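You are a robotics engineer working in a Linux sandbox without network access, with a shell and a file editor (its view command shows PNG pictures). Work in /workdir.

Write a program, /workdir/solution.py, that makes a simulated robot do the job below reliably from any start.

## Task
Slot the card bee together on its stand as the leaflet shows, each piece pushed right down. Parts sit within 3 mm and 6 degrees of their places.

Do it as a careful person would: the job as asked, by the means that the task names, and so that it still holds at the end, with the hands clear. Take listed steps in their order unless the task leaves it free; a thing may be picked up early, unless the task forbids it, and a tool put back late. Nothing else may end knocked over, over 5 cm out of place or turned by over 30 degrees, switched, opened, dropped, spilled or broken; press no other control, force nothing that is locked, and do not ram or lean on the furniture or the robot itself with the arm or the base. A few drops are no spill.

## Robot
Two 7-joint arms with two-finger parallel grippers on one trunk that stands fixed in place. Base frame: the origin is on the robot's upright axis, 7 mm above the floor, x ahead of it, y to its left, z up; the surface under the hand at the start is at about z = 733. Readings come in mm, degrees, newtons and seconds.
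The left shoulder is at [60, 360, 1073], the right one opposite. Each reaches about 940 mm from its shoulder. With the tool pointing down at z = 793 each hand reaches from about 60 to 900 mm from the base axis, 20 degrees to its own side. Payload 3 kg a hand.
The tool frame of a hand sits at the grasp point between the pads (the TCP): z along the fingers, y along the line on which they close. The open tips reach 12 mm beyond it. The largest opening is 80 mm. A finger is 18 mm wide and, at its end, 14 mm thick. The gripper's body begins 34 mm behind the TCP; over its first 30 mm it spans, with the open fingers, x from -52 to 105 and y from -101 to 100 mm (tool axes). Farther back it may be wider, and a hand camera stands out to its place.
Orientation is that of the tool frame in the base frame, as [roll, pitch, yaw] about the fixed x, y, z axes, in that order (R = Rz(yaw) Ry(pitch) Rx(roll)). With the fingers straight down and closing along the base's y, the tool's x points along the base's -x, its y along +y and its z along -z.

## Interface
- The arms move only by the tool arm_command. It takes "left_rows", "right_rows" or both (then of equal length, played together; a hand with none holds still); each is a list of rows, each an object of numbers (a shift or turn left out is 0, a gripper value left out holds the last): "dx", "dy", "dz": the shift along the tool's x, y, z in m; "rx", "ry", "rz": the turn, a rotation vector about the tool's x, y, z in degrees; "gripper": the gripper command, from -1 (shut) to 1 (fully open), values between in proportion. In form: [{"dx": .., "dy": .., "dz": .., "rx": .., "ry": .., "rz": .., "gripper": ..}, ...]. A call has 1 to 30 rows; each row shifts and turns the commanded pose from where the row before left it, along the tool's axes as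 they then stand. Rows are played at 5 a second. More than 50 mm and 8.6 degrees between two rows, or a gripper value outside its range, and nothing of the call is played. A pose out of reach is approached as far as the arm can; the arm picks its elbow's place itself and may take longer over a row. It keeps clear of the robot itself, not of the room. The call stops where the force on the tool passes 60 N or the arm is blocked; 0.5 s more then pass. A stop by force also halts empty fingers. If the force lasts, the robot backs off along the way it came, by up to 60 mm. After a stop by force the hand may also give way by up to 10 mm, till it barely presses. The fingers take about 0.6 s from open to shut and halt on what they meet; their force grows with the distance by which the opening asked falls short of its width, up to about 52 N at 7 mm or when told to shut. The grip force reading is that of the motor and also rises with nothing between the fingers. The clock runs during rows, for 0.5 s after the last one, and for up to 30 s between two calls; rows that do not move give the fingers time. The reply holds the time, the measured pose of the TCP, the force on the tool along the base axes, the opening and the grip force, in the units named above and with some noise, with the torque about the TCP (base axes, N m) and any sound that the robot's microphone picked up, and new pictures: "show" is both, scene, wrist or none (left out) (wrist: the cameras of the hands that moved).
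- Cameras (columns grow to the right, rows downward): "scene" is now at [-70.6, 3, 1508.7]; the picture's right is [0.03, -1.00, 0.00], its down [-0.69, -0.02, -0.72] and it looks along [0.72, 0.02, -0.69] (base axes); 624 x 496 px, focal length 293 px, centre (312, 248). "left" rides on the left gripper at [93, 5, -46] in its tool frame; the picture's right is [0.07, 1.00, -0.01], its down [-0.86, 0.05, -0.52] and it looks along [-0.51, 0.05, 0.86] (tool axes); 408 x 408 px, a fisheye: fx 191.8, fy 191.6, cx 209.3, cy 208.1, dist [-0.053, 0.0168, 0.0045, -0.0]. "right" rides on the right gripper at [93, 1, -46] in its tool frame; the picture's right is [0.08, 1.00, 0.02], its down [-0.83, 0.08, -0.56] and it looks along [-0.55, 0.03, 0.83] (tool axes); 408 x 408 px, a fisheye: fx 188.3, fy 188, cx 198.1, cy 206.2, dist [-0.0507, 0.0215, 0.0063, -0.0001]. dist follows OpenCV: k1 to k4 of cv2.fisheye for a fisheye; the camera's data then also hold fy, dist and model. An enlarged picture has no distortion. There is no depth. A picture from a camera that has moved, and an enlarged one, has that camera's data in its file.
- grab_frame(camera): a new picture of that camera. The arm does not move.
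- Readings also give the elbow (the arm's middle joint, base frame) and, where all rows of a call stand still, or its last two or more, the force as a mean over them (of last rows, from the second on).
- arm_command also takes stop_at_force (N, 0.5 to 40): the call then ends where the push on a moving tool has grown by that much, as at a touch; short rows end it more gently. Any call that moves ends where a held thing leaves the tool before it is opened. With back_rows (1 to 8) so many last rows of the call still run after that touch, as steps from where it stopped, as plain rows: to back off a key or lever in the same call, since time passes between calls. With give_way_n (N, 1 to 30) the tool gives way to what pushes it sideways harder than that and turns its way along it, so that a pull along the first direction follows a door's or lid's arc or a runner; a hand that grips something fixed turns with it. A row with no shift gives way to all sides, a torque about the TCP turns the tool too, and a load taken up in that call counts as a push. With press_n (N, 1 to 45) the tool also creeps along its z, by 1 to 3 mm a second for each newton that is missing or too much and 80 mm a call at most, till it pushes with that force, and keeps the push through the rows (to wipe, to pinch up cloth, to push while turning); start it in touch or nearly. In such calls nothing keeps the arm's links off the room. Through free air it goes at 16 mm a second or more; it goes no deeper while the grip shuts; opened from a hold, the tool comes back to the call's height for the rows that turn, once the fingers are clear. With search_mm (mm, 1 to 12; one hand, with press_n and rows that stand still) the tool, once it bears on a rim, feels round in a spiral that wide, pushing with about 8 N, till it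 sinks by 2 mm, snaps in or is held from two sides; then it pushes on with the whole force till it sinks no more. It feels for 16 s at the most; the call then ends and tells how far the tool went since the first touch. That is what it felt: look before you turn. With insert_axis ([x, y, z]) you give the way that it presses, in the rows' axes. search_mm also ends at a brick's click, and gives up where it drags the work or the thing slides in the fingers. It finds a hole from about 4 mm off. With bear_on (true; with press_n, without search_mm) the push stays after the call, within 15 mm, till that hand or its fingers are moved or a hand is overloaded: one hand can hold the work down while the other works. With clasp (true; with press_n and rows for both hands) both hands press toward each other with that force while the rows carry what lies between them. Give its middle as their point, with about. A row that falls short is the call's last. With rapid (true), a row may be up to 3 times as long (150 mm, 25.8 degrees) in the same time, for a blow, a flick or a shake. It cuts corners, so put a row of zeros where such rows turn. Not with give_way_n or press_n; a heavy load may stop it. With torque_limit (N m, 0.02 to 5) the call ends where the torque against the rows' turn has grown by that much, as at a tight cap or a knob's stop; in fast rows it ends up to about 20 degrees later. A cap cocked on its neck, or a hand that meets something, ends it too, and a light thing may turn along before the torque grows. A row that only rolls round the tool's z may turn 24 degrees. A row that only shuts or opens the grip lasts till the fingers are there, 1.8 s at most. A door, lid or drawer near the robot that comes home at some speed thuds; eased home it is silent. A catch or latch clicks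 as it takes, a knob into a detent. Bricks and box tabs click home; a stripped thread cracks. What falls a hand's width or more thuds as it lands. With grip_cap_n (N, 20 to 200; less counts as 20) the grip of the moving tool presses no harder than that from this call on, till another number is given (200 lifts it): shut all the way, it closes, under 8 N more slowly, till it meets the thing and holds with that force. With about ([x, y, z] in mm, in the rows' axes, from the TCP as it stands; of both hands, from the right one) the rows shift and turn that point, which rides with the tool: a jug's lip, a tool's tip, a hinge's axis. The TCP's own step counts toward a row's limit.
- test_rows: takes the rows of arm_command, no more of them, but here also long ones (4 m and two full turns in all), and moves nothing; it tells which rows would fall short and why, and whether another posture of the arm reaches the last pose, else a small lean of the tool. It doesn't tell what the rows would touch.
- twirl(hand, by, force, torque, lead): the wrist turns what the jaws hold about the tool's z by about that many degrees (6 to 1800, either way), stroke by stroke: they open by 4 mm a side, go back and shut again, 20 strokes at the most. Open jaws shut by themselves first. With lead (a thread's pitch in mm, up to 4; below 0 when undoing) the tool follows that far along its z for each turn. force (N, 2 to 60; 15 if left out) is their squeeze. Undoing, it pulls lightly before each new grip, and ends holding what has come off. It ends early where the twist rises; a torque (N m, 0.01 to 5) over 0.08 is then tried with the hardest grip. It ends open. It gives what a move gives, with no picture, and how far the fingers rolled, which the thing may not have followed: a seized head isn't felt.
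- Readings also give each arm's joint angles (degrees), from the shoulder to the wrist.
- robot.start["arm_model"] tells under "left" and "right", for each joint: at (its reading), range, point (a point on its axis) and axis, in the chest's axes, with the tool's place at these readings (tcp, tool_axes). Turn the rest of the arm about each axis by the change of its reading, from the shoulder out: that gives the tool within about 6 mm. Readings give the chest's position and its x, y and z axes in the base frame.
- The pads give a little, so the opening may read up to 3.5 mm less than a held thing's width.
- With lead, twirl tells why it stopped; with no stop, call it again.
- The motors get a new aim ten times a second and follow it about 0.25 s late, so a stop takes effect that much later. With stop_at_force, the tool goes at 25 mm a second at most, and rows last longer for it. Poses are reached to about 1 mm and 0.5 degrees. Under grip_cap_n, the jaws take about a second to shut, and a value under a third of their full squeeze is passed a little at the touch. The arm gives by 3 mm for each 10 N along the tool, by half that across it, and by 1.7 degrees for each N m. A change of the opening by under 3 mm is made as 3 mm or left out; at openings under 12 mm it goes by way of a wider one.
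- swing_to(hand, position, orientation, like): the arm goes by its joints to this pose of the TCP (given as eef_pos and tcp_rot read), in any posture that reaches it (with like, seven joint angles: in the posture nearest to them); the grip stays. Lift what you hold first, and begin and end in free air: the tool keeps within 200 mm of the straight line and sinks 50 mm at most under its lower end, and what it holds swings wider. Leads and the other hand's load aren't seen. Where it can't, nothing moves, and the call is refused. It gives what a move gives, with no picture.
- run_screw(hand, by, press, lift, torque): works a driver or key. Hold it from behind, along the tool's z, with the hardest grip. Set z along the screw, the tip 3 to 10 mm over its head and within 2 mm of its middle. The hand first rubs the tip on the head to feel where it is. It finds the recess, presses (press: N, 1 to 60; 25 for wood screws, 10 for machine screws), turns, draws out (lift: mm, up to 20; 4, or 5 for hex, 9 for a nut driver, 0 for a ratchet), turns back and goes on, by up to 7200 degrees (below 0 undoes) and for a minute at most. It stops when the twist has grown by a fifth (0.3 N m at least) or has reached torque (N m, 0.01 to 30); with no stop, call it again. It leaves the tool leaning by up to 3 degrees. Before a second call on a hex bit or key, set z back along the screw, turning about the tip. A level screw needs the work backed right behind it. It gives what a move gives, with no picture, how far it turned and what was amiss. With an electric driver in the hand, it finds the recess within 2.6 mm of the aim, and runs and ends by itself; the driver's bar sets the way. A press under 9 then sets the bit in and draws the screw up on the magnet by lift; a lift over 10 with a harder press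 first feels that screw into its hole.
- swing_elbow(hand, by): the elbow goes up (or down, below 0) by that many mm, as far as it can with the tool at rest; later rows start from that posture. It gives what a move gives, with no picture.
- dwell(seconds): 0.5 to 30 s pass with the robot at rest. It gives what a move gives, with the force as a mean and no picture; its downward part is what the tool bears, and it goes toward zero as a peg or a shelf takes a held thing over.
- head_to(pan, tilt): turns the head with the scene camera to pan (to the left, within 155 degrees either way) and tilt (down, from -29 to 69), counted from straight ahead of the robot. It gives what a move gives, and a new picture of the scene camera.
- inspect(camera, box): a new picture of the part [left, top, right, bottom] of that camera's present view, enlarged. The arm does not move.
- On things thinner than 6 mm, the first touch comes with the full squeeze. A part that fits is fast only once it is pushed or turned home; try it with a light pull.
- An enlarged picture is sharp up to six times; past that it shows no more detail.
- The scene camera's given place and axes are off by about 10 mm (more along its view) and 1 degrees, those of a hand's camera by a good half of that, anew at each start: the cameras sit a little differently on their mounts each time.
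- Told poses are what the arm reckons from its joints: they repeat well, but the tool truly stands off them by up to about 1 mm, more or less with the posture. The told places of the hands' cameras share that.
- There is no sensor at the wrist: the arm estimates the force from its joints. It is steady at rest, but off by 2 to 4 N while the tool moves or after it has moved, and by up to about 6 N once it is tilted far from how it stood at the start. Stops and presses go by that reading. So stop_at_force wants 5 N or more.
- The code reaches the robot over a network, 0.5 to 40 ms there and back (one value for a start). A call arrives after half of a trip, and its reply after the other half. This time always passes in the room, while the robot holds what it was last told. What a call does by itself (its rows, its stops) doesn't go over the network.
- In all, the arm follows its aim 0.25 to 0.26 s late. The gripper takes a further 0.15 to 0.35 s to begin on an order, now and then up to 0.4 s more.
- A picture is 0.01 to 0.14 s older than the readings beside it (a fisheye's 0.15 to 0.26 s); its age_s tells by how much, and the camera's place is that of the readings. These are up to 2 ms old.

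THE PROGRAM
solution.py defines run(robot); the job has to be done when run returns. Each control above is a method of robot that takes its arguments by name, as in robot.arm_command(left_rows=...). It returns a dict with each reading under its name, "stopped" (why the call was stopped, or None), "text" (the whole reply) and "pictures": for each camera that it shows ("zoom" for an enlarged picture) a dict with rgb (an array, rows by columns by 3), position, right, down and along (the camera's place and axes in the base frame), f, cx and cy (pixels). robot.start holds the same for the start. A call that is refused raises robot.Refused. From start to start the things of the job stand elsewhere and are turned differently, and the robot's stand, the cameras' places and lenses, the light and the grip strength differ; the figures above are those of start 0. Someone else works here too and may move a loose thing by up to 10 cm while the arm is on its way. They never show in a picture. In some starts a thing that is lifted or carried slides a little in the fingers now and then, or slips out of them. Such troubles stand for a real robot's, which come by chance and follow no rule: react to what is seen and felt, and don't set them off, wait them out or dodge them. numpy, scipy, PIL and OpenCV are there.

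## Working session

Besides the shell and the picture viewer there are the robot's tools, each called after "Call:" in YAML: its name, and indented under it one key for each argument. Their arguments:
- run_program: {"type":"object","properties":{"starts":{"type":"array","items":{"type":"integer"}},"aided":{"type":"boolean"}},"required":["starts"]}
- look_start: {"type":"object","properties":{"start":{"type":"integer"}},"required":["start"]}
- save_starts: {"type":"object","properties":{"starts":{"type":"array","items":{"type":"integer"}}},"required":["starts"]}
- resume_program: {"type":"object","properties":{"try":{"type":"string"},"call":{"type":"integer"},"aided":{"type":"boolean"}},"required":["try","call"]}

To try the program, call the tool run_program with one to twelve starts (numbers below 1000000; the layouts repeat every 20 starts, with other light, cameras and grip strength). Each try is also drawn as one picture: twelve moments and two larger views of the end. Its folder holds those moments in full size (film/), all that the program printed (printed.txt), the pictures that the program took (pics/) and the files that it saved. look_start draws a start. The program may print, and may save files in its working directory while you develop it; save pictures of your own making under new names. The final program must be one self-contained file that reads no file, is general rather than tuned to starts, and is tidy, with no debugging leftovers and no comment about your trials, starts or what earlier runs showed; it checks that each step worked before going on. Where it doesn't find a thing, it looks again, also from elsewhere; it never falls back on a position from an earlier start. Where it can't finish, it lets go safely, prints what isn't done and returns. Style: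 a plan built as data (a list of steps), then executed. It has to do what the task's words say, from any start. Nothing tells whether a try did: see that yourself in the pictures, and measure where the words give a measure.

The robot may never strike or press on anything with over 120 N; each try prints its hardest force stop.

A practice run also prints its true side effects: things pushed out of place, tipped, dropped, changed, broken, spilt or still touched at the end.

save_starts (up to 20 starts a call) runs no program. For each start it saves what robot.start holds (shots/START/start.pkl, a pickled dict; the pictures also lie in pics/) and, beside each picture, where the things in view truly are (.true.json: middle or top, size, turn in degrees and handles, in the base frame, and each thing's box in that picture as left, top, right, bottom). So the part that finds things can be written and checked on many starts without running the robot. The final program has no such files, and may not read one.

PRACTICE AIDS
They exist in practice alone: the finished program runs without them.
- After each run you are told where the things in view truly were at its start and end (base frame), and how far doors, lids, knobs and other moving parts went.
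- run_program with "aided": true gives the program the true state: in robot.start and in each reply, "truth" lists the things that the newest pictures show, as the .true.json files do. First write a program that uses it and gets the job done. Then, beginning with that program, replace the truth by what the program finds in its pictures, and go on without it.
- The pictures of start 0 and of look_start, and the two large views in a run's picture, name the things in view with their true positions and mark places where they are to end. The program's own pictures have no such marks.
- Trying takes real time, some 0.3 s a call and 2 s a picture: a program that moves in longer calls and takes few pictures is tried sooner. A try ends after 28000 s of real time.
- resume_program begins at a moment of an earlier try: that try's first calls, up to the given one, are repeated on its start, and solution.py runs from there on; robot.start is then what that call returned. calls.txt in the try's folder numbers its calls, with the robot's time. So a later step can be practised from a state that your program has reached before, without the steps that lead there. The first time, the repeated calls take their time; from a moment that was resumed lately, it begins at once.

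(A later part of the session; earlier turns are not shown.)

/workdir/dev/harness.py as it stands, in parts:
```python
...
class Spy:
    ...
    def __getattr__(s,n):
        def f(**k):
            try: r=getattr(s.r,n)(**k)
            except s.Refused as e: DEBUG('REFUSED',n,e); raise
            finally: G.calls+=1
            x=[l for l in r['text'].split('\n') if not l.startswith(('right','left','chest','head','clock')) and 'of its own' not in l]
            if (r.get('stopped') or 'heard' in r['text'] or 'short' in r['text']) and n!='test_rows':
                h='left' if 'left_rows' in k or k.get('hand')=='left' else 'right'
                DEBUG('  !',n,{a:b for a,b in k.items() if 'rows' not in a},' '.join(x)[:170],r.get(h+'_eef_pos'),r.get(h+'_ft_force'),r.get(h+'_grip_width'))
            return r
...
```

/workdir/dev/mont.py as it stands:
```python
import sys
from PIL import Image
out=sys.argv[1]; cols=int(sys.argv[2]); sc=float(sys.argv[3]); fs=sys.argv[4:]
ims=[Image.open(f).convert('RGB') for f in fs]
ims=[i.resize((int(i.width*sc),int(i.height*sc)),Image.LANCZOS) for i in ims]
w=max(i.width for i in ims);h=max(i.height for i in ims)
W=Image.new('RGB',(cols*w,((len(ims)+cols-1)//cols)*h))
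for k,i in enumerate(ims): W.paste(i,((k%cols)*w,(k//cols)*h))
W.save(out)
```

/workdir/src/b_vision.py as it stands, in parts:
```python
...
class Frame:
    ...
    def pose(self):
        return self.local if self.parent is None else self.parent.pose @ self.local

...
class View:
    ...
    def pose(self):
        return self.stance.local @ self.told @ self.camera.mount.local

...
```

Call:
run_program:
  starts: [2,4,13,29]

```text
start 2: the program ran to its end; ended at 524 s after 369 calls; force stops 0; side effects: none; picture: runs/015_start2/film.png
truly, at the start (base frame, mm): bee stand middle [724.0, -183.0, 755.0], turned -76.0 degrees; card bee body middle [858.0, 87.0, 789.0], turned -105.0 degrees; small black card disc middle [734.0, 221.0, 771.0], turned 72.0 degrees; yellow card disc middle [707.0, 139.0, 777.0], turned 72.0 degrees; large black card disc middle [721.0, 180.0, 781.0], turned 72.0 degrees; yellow card disc middle [688.0, 65.0, 777.0], turned 66.0 degrees; small black card disc middle [692.0, 110.0, 771.0], turned 62.0 degrees; card wing middle [817.0, 174.0, 786.0], turned -108.0 degrees; card wing middle [792.0, 96.0, 786.0], turned -108.0 degrees; card feeler piece middle [744.0, 2.0, 777.0], turned 69.0 degrees; bee parts rack middle [759.0, 107.0, 751.0], turned -108.0 degrees; crimper frame middle [921.0, -251.0, 1420.0], turned -95.0 degrees
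truly, at the end (base frame, mm): bee stand middle [595.0, -98.0, 755.0], turned -65.0 degrees; card bee body middle [595.0, -97.0, 795.0], turned -65.0 degrees; small black card disc middle [581.0, -66.0, 813.0], turned 115.0 degrees; yellow card disc middle [590.0, -87.0, 814.0], turned 115.0 degrees; large black card disc middle [600.0, -108.0, 814.0], turned 117.0 degrees; yellow card disc middle [610.0, -129.0, 814.0], turned 115.0 degrees; small black card disc middle [619.0, -150.0, 813.0], turned 115.0 degrees; card wing middle [615.0, -100.0, 860.0], turned -63.0 degrees; card wing middle [585.0, -116.0, 860.0], turned -64.0 degrees; card feeler piece middle [565.0, -31.0, 841.0], turned 113.0 degrees

start 4: the program ran to its end; ended at 1063 s after 691 calls; force stops 3, the hardest at 60 N; side effects: none; picture: runs/015_start4/film.png
truly, at the start (base frame, mm): bee stand middle [653.0, -367.0, 753.0], turned -61.0 degrees; card bee body middle [825.0, -108.0, 789.0], turned -105.0 degrees; small black card disc middle [663.0, 2.0, 770.0], turned 84.0 degrees; yellow card disc middle [654.0, -88.0, 777.0], turned 84.0 degrees; large black card disc middle [656.0, -34.0, 781.0], turned 83.0 degrees; yellow card disc middle [645.0, -179.0, 777.0], turned 84.0 degrees; small black card disc middle [649.0, -134.0, 770.0], turned -95.0 degrees; card wing middle [758.0, -27.0, 786.0], turned -96.0 degrees; card wing middle [750.0, -113.0, 786.0], turned -96.0 degrees; card feeler piece middle [709.0, -244.0, 776.0], turned 65.0 degrees; bee parts rack middle [715.0, -110.0, 749.0], turned -96.0 degrees
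truly, at the end (base frame, mm): bee stand middle [491.0, -191.0, 753.0], turned -65.0 degrees; card bee body middle [491.0, -190.0, 795.0], turned -65.0 degrees; small black card disc middle [476.0, -158.0, 815.0], turned 115.0 degrees; yellow card disc middle [486.0, -180.0, 815.0], turned 115.0 degrees; large black card disc middle [496.0, -202.0, 815.0], turned 115.0 degrees; yellow card disc middle [506.0, -224.0, 815.0], turned 115.0 degrees; small black card disc middle [516.0, -246.0, 815.0], turned -65.0 degrees; card wing middle [521.0, -21.0, 767.0], turned -65.0 degrees; card wing middle [512.0, -194.0, 863.0], turned -66.0 degrees; card feeler piece middle [459.0, -121.0, 844.0], turned 112.0 degrees
set out the stand: the stand is not where it was
front small disc: the left arm was stopped on its way
far wing: the left arm was stopped on its way
near wing: the left arm was stopped on its way
near wing: the left arm was stopped on its way
near wing: the wing was not found
near wing: the wing was not found
near wing: the wing was not found
near wing: the wing was not found
Not done: near wing; slide the rack back; check the whole bee

start 13: the program ran to its end; ended at 303 s after 207 calls; force stops 0; side effects: none; picture: runs/015_start13/film.png
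truly, at the start (base frame, mm): bee stand middle [629.0, -161.0, 747.0], turned -76.0 degrees; card bee body middle [686.0, 142.0, 781.0], turned -78.0 degrees; small black card disc middle [528.0, 176.0, 763.0], turned 110.0 degrees; yellow card disc middle [549.0, 105.0, 769.0], turned 119.0 degrees; large black card disc middle [542.0, 136.0, 773.0], turned 110.0 degrees; yellow card disc middle [585.0, 4.0, 769.0], turned 103.0 degrees; small black card disc middle [565.0, 66.0, 763.0], turned 110.0 degrees; card wing middle [620.0, 189.0, 778.0], turned -70.0 degrees; card wing middle [647.0, 114.0, 778.0], turned -70.0 degrees; card feeler piece middle [656.0, 13.0, 769.0], turned 112.0 degrees; bee leaflet middle [896.0, -116.0, 865.0], turned -93.0 degrees; bee parts rack middle [616.0, 103.0, 743.0], turned -70.0 degrees; crimper frame middle [840.0, -218.0, 1413.0], turned -88.0 degrees
truly, at the end (base frame, mm): bee stand middle [629.0, -161.0, 747.0], turned -76.0 degrees; card bee body middle [686.0, 142.0, 781.0], turned -78.0 degrees; small black card disc middle [528.0, 176.0, 763.0], turned 110.0 degrees; yellow card disc middle [549.0, 105.0, 769.0], turned 119.0 degrees; large black card disc middle [542.0, 136.0, 773.0], turned 110.0 degrees; yellow card disc middle [585.0, 4.0, 769.0], turned 103.0 degrees; small black card disc middle [565.0, 66.0, 763.0], turned 110.0 degrees; card wing middle [620.0, 189.0, 778.0], turned -70.0 degrees; card wing middle [647.0, 114.0, 778.0], turned -70.0 degrees; card feeler piece middle [656.0, 13.0, 769.0], turned 112.0 degrees
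find the things: the views of the rack and the stand do not agree
find the things: the views of the rack and the stand do not agree
find the things: the views of the rack and the stand do not agree
find the things: the views of the rack and the stand do not agree
find the things: the views of the rack and the stand do not agree
find the things: the views of the rack and the stand do not agree
Not done: find the things; bring the rack within reach; set out the stand; body into the stand; large disc onto the middle; front yellow disc; rear yellow disc; front small disc; rear small disc; feelers onto the head; check what the wings will cover; far wing; near wing; slide the rack back; check the whole bee

start 29: the program ran to its end; ended at 1041 s after 664 calls; force stops 0; side effects: none; picture: runs/015_start29/film.png
truly, at the start (base frame, mm): bee stand middle [597.0, -219.0, 763.0], turned -88.0 degrees; card bee body middle [749.0, 76.0, 798.0], turned -99.0 degrees; small black card disc middle [608.0, 200.0, 779.0], turned -101.0 degrees; yellow card disc middle [598.0, 102.0, 786.0], turned 81.0 degrees; large black card disc middle [598.0, 133.0, 789.0], turned 71.0 degrees; yellow card disc middle [585.0, 16.0, 786.0], turned 81.0 degrees; small black card disc middle [598.0, 46.0, 779.0], turned 94.0 degrees; card wing middle [702.0, 156.0, 795.0], turned -99.0 degrees; card wing middle [689.0, 74.0, 795.0], turned -99.0 degrees; card feeler piece middle [648.0, -36.0, 785.0], turned -99.0 degrees; bee parts rack middle [656.0, 79.0, 759.0], turned -99.0 degrees
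truly, at the end (base frame, mm): bee stand middle [442.0, -228.0, 763.0], turned -65.0 degrees; card bee body middle [442.0, -227.0, 804.0], turned -65.0 degrees; small black card disc middle [427.0, -196.0, 822.0], turned -65.0 degrees; yellow card disc middle [437.0, -218.0, 822.0], turned 115.0 degrees; large black card disc middle [447.0, -239.0, 823.0], turned 115.0 degrees; yellow card disc middle [457.0, -260.0, 822.0], turned 115.0 degrees; small black card disc middle [467.0, -282.0, 822.0], turned 116.0 degrees; card wing middle [487.0, 302.0, 749.0], turned -107.0 degrees; card wing middle [463.0, -232.0, 868.0], turned -65.0 degrees; card feeler piece middle [411.0, -161.0, 850.0], turned -66.0 degrees
body into the stand: the left arm was stopped on its way
body into the stand: the body was not found
body into the stand: the body was not found
body into the stand: the body was not found
far wing: the left arm was stopped on its way
near wing: the wing was not found
near wing: the wing was not found
near wing: the wing was not found
near wing: the wing was not found
near wing: the wing was not found
near wing: the wing was not found
Not done: near wing; slide the rack back; check the whole bee
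```

```bash
cd /workdir; grep -E "survey" runs/015_start*/log.txt | cut -c1-200 | head -5; grep -vE "sight \[|seated|home |take |  bee " runs/015_start4/log.txt | sed 's/the commanded pose[^[]*//' | cut -c1-210 | head -90
```

```text
runs/015_start13/log.txt:35|60s survey [0.18, 0.85] [d001]
runs/015_start13/log.txt:69|110s survey [0.16, 0.85, 0.67] [d002]
runs/015_start13/log.txt:103|161s survey [0.17, 0.9, 0.31] [d003]
runs/015_start13/log.txt:137|213s survey [0.17, 0.87, 0.52] [d004]
runs/015_start13/log.txt:171|266s survey [0.17, 0.86] [d005]
0|0s ===== find the things 
35|63s survey [0.85, 0.87, 0.79, 0.77, 0.83, 0.78, 0.91, 0.84, 0.94, 0.86, 0.92] [d001]
35|64s ===== bring the rack within reach 
36|73s slide rack [-40 260   0] 20.00000000000001 [7.3]
46|197s drag rack [-0.6  0.5 -1.2 -0.  -0.2  0.2] [ 1.2 -7.  -1.7  0.3 -0.5  0.8] [ 0.2 -7.9 15.3]
58|214s refind rack [672.3 142.5 738.6] [0.85, 0.85, 0.8, 0.83, 0.79, 0.86, 0.85, 0.96, 0.89, 0.92] [d002]
58|215s ===== set out the stand 
70|234s post [4.1 1.1 0.7] 0.4315669505279296 [d003]
70|234s TROUBLE the stand is not where it was
70|234s ===== set out the stand (recover)
81|245s refind stand [ 474.  -197.2  738.6] [0.92] [d004]
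91|257s refind rack [672.4 142.6 738.6] [0.86, 0.88, 0.85, 0.83, 0.8, 0.87, 0.85, 0.95, 0.9, 0.95] [d005]
91|257s ===== set out the stand 
103|271s post [-0.3 -2.1  0.7] 0.90326095 [d006]
103|271s ===== body into the stand 
111|281s route [[783.0, 144.0, 111.0], [725.0, -58.0, 137.0], [490.0, -189.0, 137.0]]
129|309s ===== large disc onto the middle 
143|324s route [[615.0, 219.0, 104.0], [516.0, 233.0, 104.0], [512.0, -24.0, 104.0], [577.0, -38.0, 104.0], [496.0, -199.0, 198.0]]
164|364s ===== front yellow disc 
173|376s route [[597.0, 166.0, 89.0], [507.0, 177.0, 89.0], [483.0, -29.0, 89.0], [572.0, -43.0, 114.0], [471.0, -184.0, 195.0]]
193|412s ===== rear yellow disc 
202|422s route [[588.0, 76.0, 90.0], [574.0, -43.0, 90.0], [603.0, -133.0, 175.0], [491.0, -227.0, 194.0]]
223|455s ===== front small disc 
232|464s   ! arm_command {} stopped in row 4 (left hand): the held thing left the tool; [608.8, 256.6, 816.4] [0.5, -0.5, -0.5] 0.0
232|464s TROUBLE the left arm was stopped on its way
232|464s ===== front small disc (recover)
245|477s refind stand [ 491.1 -188.1  738.2] [0.69, 0.88, 0.95, 0.88, 0.93] [d024]
255|487s refind rack [672.  142.4 738.6] [0.87, 0.83, 0.87, 0.82, 0.93] [d025]
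266|512s seek small black disc [621.9 255.8 767.6] [620.5 254.8 772.1] [-0.11, -0.99, 0.0] 0.9633863 [d026]
266|512s ===== front small disc 
269|516s post [ 0.5  0.2 -0.3] 0.8060737 [d027]
279|525s route [[605.0, 256.0, 78.0], [516.0, 266.0, 78.0], [482.0, -28.0, 78.0], [573.0, -42.0, 103.0], [463.0, -162.0, 185.0]]
296|556s ===== rear small disc 
305|565s route [[592.0, 121.0, 79.0], [502.0, 131.0, 79.0], [483.0, -29.0, 79.0], [604.0, -135.0, 164.0], [502.0, -250.0, 184.0]]
327|599s ===== feelers onto the head 
339|613s route [[648.0, 18.0, 85.0], [618.0, -45.0, 85.0], [442.0, -126.0, 190.0]]
357|649s ===== check what the wings will cover 
364|657s inspected [d040]
364|657s ===== far wing 
372|672s route [[718.0, 225.0, 105.0], [729.0, 334.0, 105.0], [524.0, 353.0, 105.0], [513.0, -28.0, 105.0], [605.0, -138.0, 190.0], [512.0, -195.0, 234.0]]
373|678s   ! arm_command {} stopped in row 9 (left hand): the held thing left the tool; [677.4, 339.2, 843.7] [1.2, -2.3, 1.7] 0.0
373|678s TROUBLE the left arm was stopped on its way
373|678s ===== far wing (recover)
386|694s refind stand [ 492.2 -190.9  737.7] [0.83, 0.85, 0.95, 0.95, 0.91, 0.92, 0.93, 0.9] [d042]
396|707s refind rack [672.2 142.1 738.6] [0.9, 0.89] [d043]
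407|734s seek wing [657.2 349.  741.4] [657.9 348.6 740.5] [-0.01, 0.0, 1.0] 0.95714974 [d044]
407|734s ===== far wing 
410|738s post [ 0.6 -0.5 -0.6] 0.7721196 [d045]
418|751s route [[708.0, 138.0, 105.0], [688.0, -51.0, 105.0], [513.0, -195.0, 234.0]]
440|808s ===== near wing 
441|810s slide 180 [[657.0, 350.0, 15.0], [522.0, 432.0, 15.0]]
447|824s   ! arm_command {'press_n': 10} stops so far: 1, the hardest at 60 N stopped in row 14 (left hand): the force on the tool passed its limit at 60 N (the readings are from after the stop); the commanded 
447|824s drag wing [-0.6  0.3  1.3  0.  -0.2  0.1] [-8.8 -6.5  1.7  0.   0.1 -0.3] [ 0.1 -2.2  2.3]
450|827s lying [-4.5  0.  -4.8  0.   1.1 -0. ] 0.94232213 [d050]
454|830s edge (1, 0, 0) [-7.6 -0.6  0.   0.   0.   0.5] [d051]
454|830s miss [ 28.5  -0.  168.1   0.  -14.7  -0. ]
460|841s drag wing [-0.4  0.6  1.5 -0.1 -0.1 -0.2] [-0.2 -0.1  1.4 -0.1 -0.1 -0.1] [ 2.1 -5.  11.1]
463|844s lying [ 1.6  0.  -3.3 -0.   0.   0. ] 0.9242855 [d052]
463|845s miss [ 2.5 -0.  48.   0.   0.2  0. ]
468|853s drag wing [ 0.1  0.7  1.5  0.  -0.   0.2] [-0.4  0.2  1.6 -0.1 -0.1 -0.2] [ 0.4 -4.6  7.4]
471|856s lying [ 0.8  0.   1.1  0.  -0.1 -0. ] 0.9497207 [d053]
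471|856s miss [ 0.7  0.   0.7  0.  -0.4  0. ]
481|884s post [-1.  -0.7 -1.4] 0.7374404 [d054]
482|887s route [[489.0, 473.0, 113.0], [511.0, -28.0, 113.0], [604.0, -137.0, 261.0], [480.0, -210.0, 261.0]]
483|892s   ! arm_command {} stops so far: 1, the hardest at 60 N stopped in row 8 (left hand): the held thing left the tool; [496.0, 308.8, 851.1] [-0.6, -1.5, -0.2] 0.0
483|892s TROUBLE the left arm was stopped on its way
483|892s ===== near wing (recover)
496|905s refind stand [ 491.5 -190.9  737.6] [0.8, 0.78, 0.84, 0.95, 0.95, 0.92, 0.93, 0.88, 0.94] [d055]
506|916s refind rack [672.8 141.9 738.6] [0.89] [d056]
510|933s seek wing [ 952.5 -144.3  765.2] [ 973.9 -157.7  740.6] [-0.81, 0.1, 0.58] 0.30051175 [d057]
518|954s seek wing [487.9 285.8 738.7] [486.4 284.8 740.7] [-0.01, -0.0, 1.0] 0.934269 [d058]
518|954s ===== near wing 
521|958s post [ 0.3  0.2 -1.5] 0.775675 [d059]
522|959s slide 180 [[488.0, 283.0, 15.0], [515.0, 433.0, 15.0]]
528|967s   ! arm_command {'press_n': 10} stops so far: 2, the hardest at 60 N stopped in row 5 (left hand): the force on the tool passed its limit at 60 N (the readings are from after the stop); the commanded p
528|967s drag wing [-0.6 -0.2  1.5  0.2 -0.1  0.2] [  20.7 -114.8    1.4    0.1   -0.1   -0.2] [-0.5 -3.1  5.5]
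531|970s lying [ 1.2  0.  -2.4  0.   0.4  0. ] 0.9024325 [d060]
535|974s edge (1, 0, 0) [ 1.2  1.   0.   0.   0.  -0. ] [d061]
535|974s miss [ 163.6   -0.   213.1    0.  -106.1   -0. ]
541|991s drag wing [-0.  -0.1  1.6  0.  -0.1  0.3] [-0.7 -0.3  1.8  0.  -0.1  0. ] [ 2.5 -6.8 10.3]
544|995s lying [-16.7   0.   -0.2   0.   -4.7  -0. ] 0.9260058 [d062]
544|995s miss [20.8  0.  46.8  0.  -4.8  0. ]
548|999s   ! arm_command {'press_n': 10} stops so far: 3, the hardest at 60 N stopped in row 3 (left hand): the force on the tool passed its limit at 60 N (the readings are from after the stop); the commanded p
549|1004s drag wing [-0.9  0.5  1.7  0.   0.1 -0. ] [-0.6 -0.2  1.6 -0.  -0.1 -0.2] [ 2.4 -3.2  5.3]
552|1007s lying [-0.4  0.  -2.4 -0.   1.4 -0. ] 0.93820226 [d063]
552|1007s miss [0.9 0.  1.4 0.  1.3 0. ]
555|1013s   ! arm_command {} stops so far: 3, the hardest at 60 N [334.0, 553.8, 749.0] [0.6, -1.2, -0.5] 24.0
556|1013s   ! arm_command {} stops so far: 3, the hardest at 60 N [335.0, 552.3, 748.8] [0.3, -0.9, -0.7] 24.0
557|1014s   ! arm_command {} stops so far: 3, the hardest at 60 N [335.2, 551.2, 747.9] [0.2, -0.4, -0.6] 24.0
558|1014s   ! arm_command {} stops so far: 3, the hardest at 60 N [335.9, 550.0, 747.7] [0.6, -0.9, -1.2] 24.0
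```

```bash
cd /workdir && sed -i "s/and 'of its own' not in l\]/and 'of its own' not in l and 'stops so far' not in l]/; s/or 'short' in r\['text'\]/or 'short by' in r['text']/" dev/harness.py; cat > dev/lg.sh <<'E'
#!/bin/sh
# brief log: lg.sh RUN [from-call] [to-call]
grep -vE "sight \[|seated|home |take |  bee |route|=====.*[^)]$| post " /workdir/runs/$1/log.txt | awk -F'|' -v a=${2:-0} -v b=${3:-99999} '$1>=a && $1<=b' | sed 's/; the commanded pose[^[]*/ /; s/stops so far: [0-9]*, the hardest at//; s/  */ /g; s/\.0,/,/g' | cut -c1-180
E
chmod +x dev/lg.sh; dev/lg.sh 015_start4 558 620; echo; dev/lg.sh 015_start29 | head -60
```

```text
558|1014s ! arm_command {} 60 N [335.9, 550, 747.7] [0.6, -0.9, -1.2] 24.0
559|1015s ! arm_command {} 60 N [335.9, 550, 747.8] [0.5, -0.9, -1.0] 24.0
567|1060s ! arm_command {} 60 N stopped in row 29 (left hand): the held thing left the tool [552.6, -74.4, 916.7] [-0.9, -0.6, 0.5] 0.0
567|1060s TROUBLE the left arm was stopped on its way
567|1060s ===== near wing (recover)
580|1076s refind stand [ 491.7 -190.8 737.6] [0.82, 0.77, 0.87, 0.97, 0.96, 0.91, 0.96, 0.88, 0.96] [d065]
590|1086s refind rack [671.9 142. 738.6] [0.91] [d066]
594|1102s seek wing [ 943.1 -142.6 771.9] [ 970.1 -156.8 743.1] [-0.83, 0.13, 0.55] 0.30473948 [d067]
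595|1114s seek wing [1019.3 -416.2 767.9] [1034.1 -455. 801.8] [-0.83, 0.29, 0.49] 0.20244187 [d068]
598|1118s TROUBLE the wing was not found
598|1118s ===== near wing (recover)
609|1129s refind stand [ 491.6 -190.8 737.6] [0.78, 0.76, 0.84, 0.94, 0.94, 0.92, 0.93, 0.87, 0.95] [d070]
618|1138s refind rack [671.9 141.8 738.6] [0.9] [d071]

35|63s survey [0.85, 0.94, 0.77, 0.79, 0.85, 0.81, 0.87, 0.88, 0.93, 0.92, 0.95] [d001]
69|119s ! arm_command {} stopped in row 1 (left hand): the held thing left the tool [439.7, -230.1, 861.8] [0.4, -1.3, 0.5] 0.0
69|119s TROUBLE the left arm was stopped on its way
69|119s ===== body into the stand (recover)
82|133s refind stand [ 441.3 -230.6 748.2] [0.73] [d006]
92|143s refind rack [654.9 79.5 748.4] [0.86, 0.79, 0.78, 0.81, 0.87, 0.89, 0.95, 0.93, 0.97] [d007]
103|166s seek body [ 345. -680.3 789.2] [ 327.8 -711.1 799.7] [0.89, 0.26, 0.38] 0.10633309 [d008]
111|188s seek body [ 270.5 -636.7 786.5] [ 274.9 -657.8 765.3] [0.82, -0.43, 0.38] 0.017813945 [d009]
114|192s TROUBLE the body was not found
114|192s ===== body into the stand (recover)
125|201s refind stand [ 441.1 -230.9 748.2] [0.73] [d011]
134|211s refind rack [654.9 79.5 748.4] [0.85, 0.85, 0.81, 0.76, 0.88, 0.86, 0.93, 0.95, 0.89] [d012]
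145|237s seek body [ 232.2 -688.6 784.7] [ 202.7 -707.3 776.7] [0.71, -0.52, 0.48] 0.04756989 [d013]
153|260s seek body [ 320.7 -629.8 777.6] [ 310.5 -653.3 783.3] [0.88, 0.29, 0.38] 0.037912168 [d014]
156|263s TROUBLE the body was not found
156|263s ===== body into the stand (recover)
167|271s refind stand [ 441.2 -230.9 748.2] [0.75] [d016]
176|282s refind rack [654.8 79.5 748.4] [0.86, 0.82, 0.81, 0.81, 0.86, 0.85, 0.93, 0.9, 0.93] [d017]
187|307s seek body [ 466.6 -698.8 767.8] [ 438. -713.3 756.1] [0.9, 0.3, 0.32] 0.012449846 [d018]
195|331s seek body [ 257.3 -633.8 785.8] [ 244.6 -656.3 815.6] [0.7, -0.6, 0.39] 0.020926608 [d019]
198|334s TROUBLE the body was not found
198|334s ===== body into the stand (recover)
209|343s refind stand [ 441.1 -231. 748.2] [0.74] [d021]
218|354s refind rack [654.7 79.3 748.4] [0.87, 0.83, 0.81, 0.85, 0.86, 0.85, 0.92, 0.9, 0.95] [d022]
229|383s seek body [ 451.2 -230.2 794.1] [ 437.6 -224. 814.7] [0.91, 0.42, 0.01] 0.8526605 [d023]
421|691s inspected [d050]
430|715s ! arm_command {} stopped in row 17 (left hand): the held thing left the tool [517.5, 263.2, 851.9] [0.1, 0.2, 1.1] 0.0
430|715s TROUBLE the left arm was stopped on its way
430|715s ===== far wing (recover)
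443|731s refind stand [ 443. -228.4 747.3] [0.84, 0.95, 0.86, 0.9, 0.93, 0.93, 0.94, 0.88] [d052]
453|744s refind rack [654.6 79.8 748.4] [0.88, 0.8] [d053]
457|762s seek wing [923.9 41.2 774. ] [913.2 25.7 796.7] [-0.81, -0.01, 0.59] 0.28871125 [d054]
465|785s seek wing [862.2 -70.2 772.2] [863.9 -51.9 753.2] [-0.52, -0.2, 0.83] 0.26224372 [d055]
499|865s TROUBLE the wing was not found
499|865s ===== near wing (recover)
511|880s refind stand [ 442.2 -227.9 747.4] [0.87, 0.82, 0.95, 0.91, 0.93, 0.97, 0.92, 0.92, 0.87] [d061]
521|892s refind rack [655.1 79.4 748.4] [0.89] [d062]
525|910s seek wing [891.5 39.8 792.9] [918.4 15.8 798.1] [-0.81, 0.01, 0.59] 0.3429287 [d063]
526|923s seek wing [939. 30.9 780. ] [937.3 25.5 781.1] [-0.82, -0.02, 0.58] 0.27708194 [d064]
529|926s TROUBLE the wing was not found
529|926s ===== near wing (recover)
540|938s refind stand [ 442.3 -228.1 747.4] [0.89, 0.83, 0.97, 0.95, 0.92, 0.96, 0.95, 0.9, 0.87] [d066]
549|949s refind rack [654.2 79.4 748.4] [0.89] [d067]
553|967s seek wing [887.2 40.2 780.8] [918. 16.1 797.8] [-0.81, -0.03, 0.58] 0.3578555 [d068]
554|980s seek wing [946.5 27.9 762. ] [946.4 25.2 774.9] [-0.81, -0.03, 0.58] 0.26398697 [d069]
557|984s TROUBLE the wing was not found
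557|984s ===== near wing (recover)
568|997s refind stand [ 442.3 -228. 747.4] [0.8, 0.8, 0.94, 0.89, 0.94, 0.95, 0.93, 0.93, 0.87] [d071]
577|1009s refind rack [654.4 79.3 748.4] [0.89] [d072]
588|1036s seek wing [879.8 42. 781.7] [877.3 26.5 814.3] [-0.76, 0.15, 0.63] 0.24541906 [d073]
596|1059s seek wing [853.1 -51.3 782.6] [882.1 -45.9 755.4] [-0.71, -0.09, 0.69] 0.21356356 [d074]
599|1064s TROUBLE the wing was not found
599|1064s ===== near wing (recover)
610|1075s refind stand [ 442.4 -228.1 747.4] [0.9, 0.85, 0.95, 0.95, 0.86, 0.94, 0.9, 0.92, 0.89] [d076]
619|1085s refind rack [654.7 79.7 748.4] [0.89] [d077]
623|1103s seek wing [895.2 39.2 791.8] [913.1 17. 801.5] [-0.81, -0.04, 0.58] 0.3591896 [d078]
624|1117s seek wing [953.6 27.7 772.5] [941.6 25.6 778.2] [-0.82, -0.03, 0.57] 0.25713688 [d079]
627|1120s TROUBLE the wing was not found
627|1120s ===== near wing (recover)
638|1131s refind stand [ 442.3 -228. 747.4] [0.82, 0.8, 0.95, 0.85, 0.91, 0.93, 0.92, 0.94, 0.88] [d081]
```

```bash
cd /workdir && ls runs/015_start13/pics | head -40 | tr '\n' ' '; python dev/mont.py pics/m.png 3 0.8 $(ls runs/015_start13/pics/*.png | sed -n '5,6p') runs/015_start4/d001.jpg
```

```text
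000_left.json 000_left.png 000_right.json 000_right.png 000_scene.json 000_scene.png 003_scene.json 003_scene.png 004_zoom.json 004_zoom.png 005_zoom.json 005_zoom.png 006_zoom.json 006_zoom.png 007_zoom.json 007_zoom.png 008_zoom.json 008_zoom.png 011_zoom.json 011_zoom.png 015_zoom.json 015_zoom.png 016_zoom.json 016_zoom.png 019_zoom.json 019_zoom.png 023_zoom.json 023_zoom.png 024_zoom.json 024_zoom.png 027_zoom.json 027_zoom.png 032_zoom.json 032_zoom.png 036_zoom.json 036_zoom.png 039_zoom.json 039_zoom.png 042_scene.json 042_scene.png 
```

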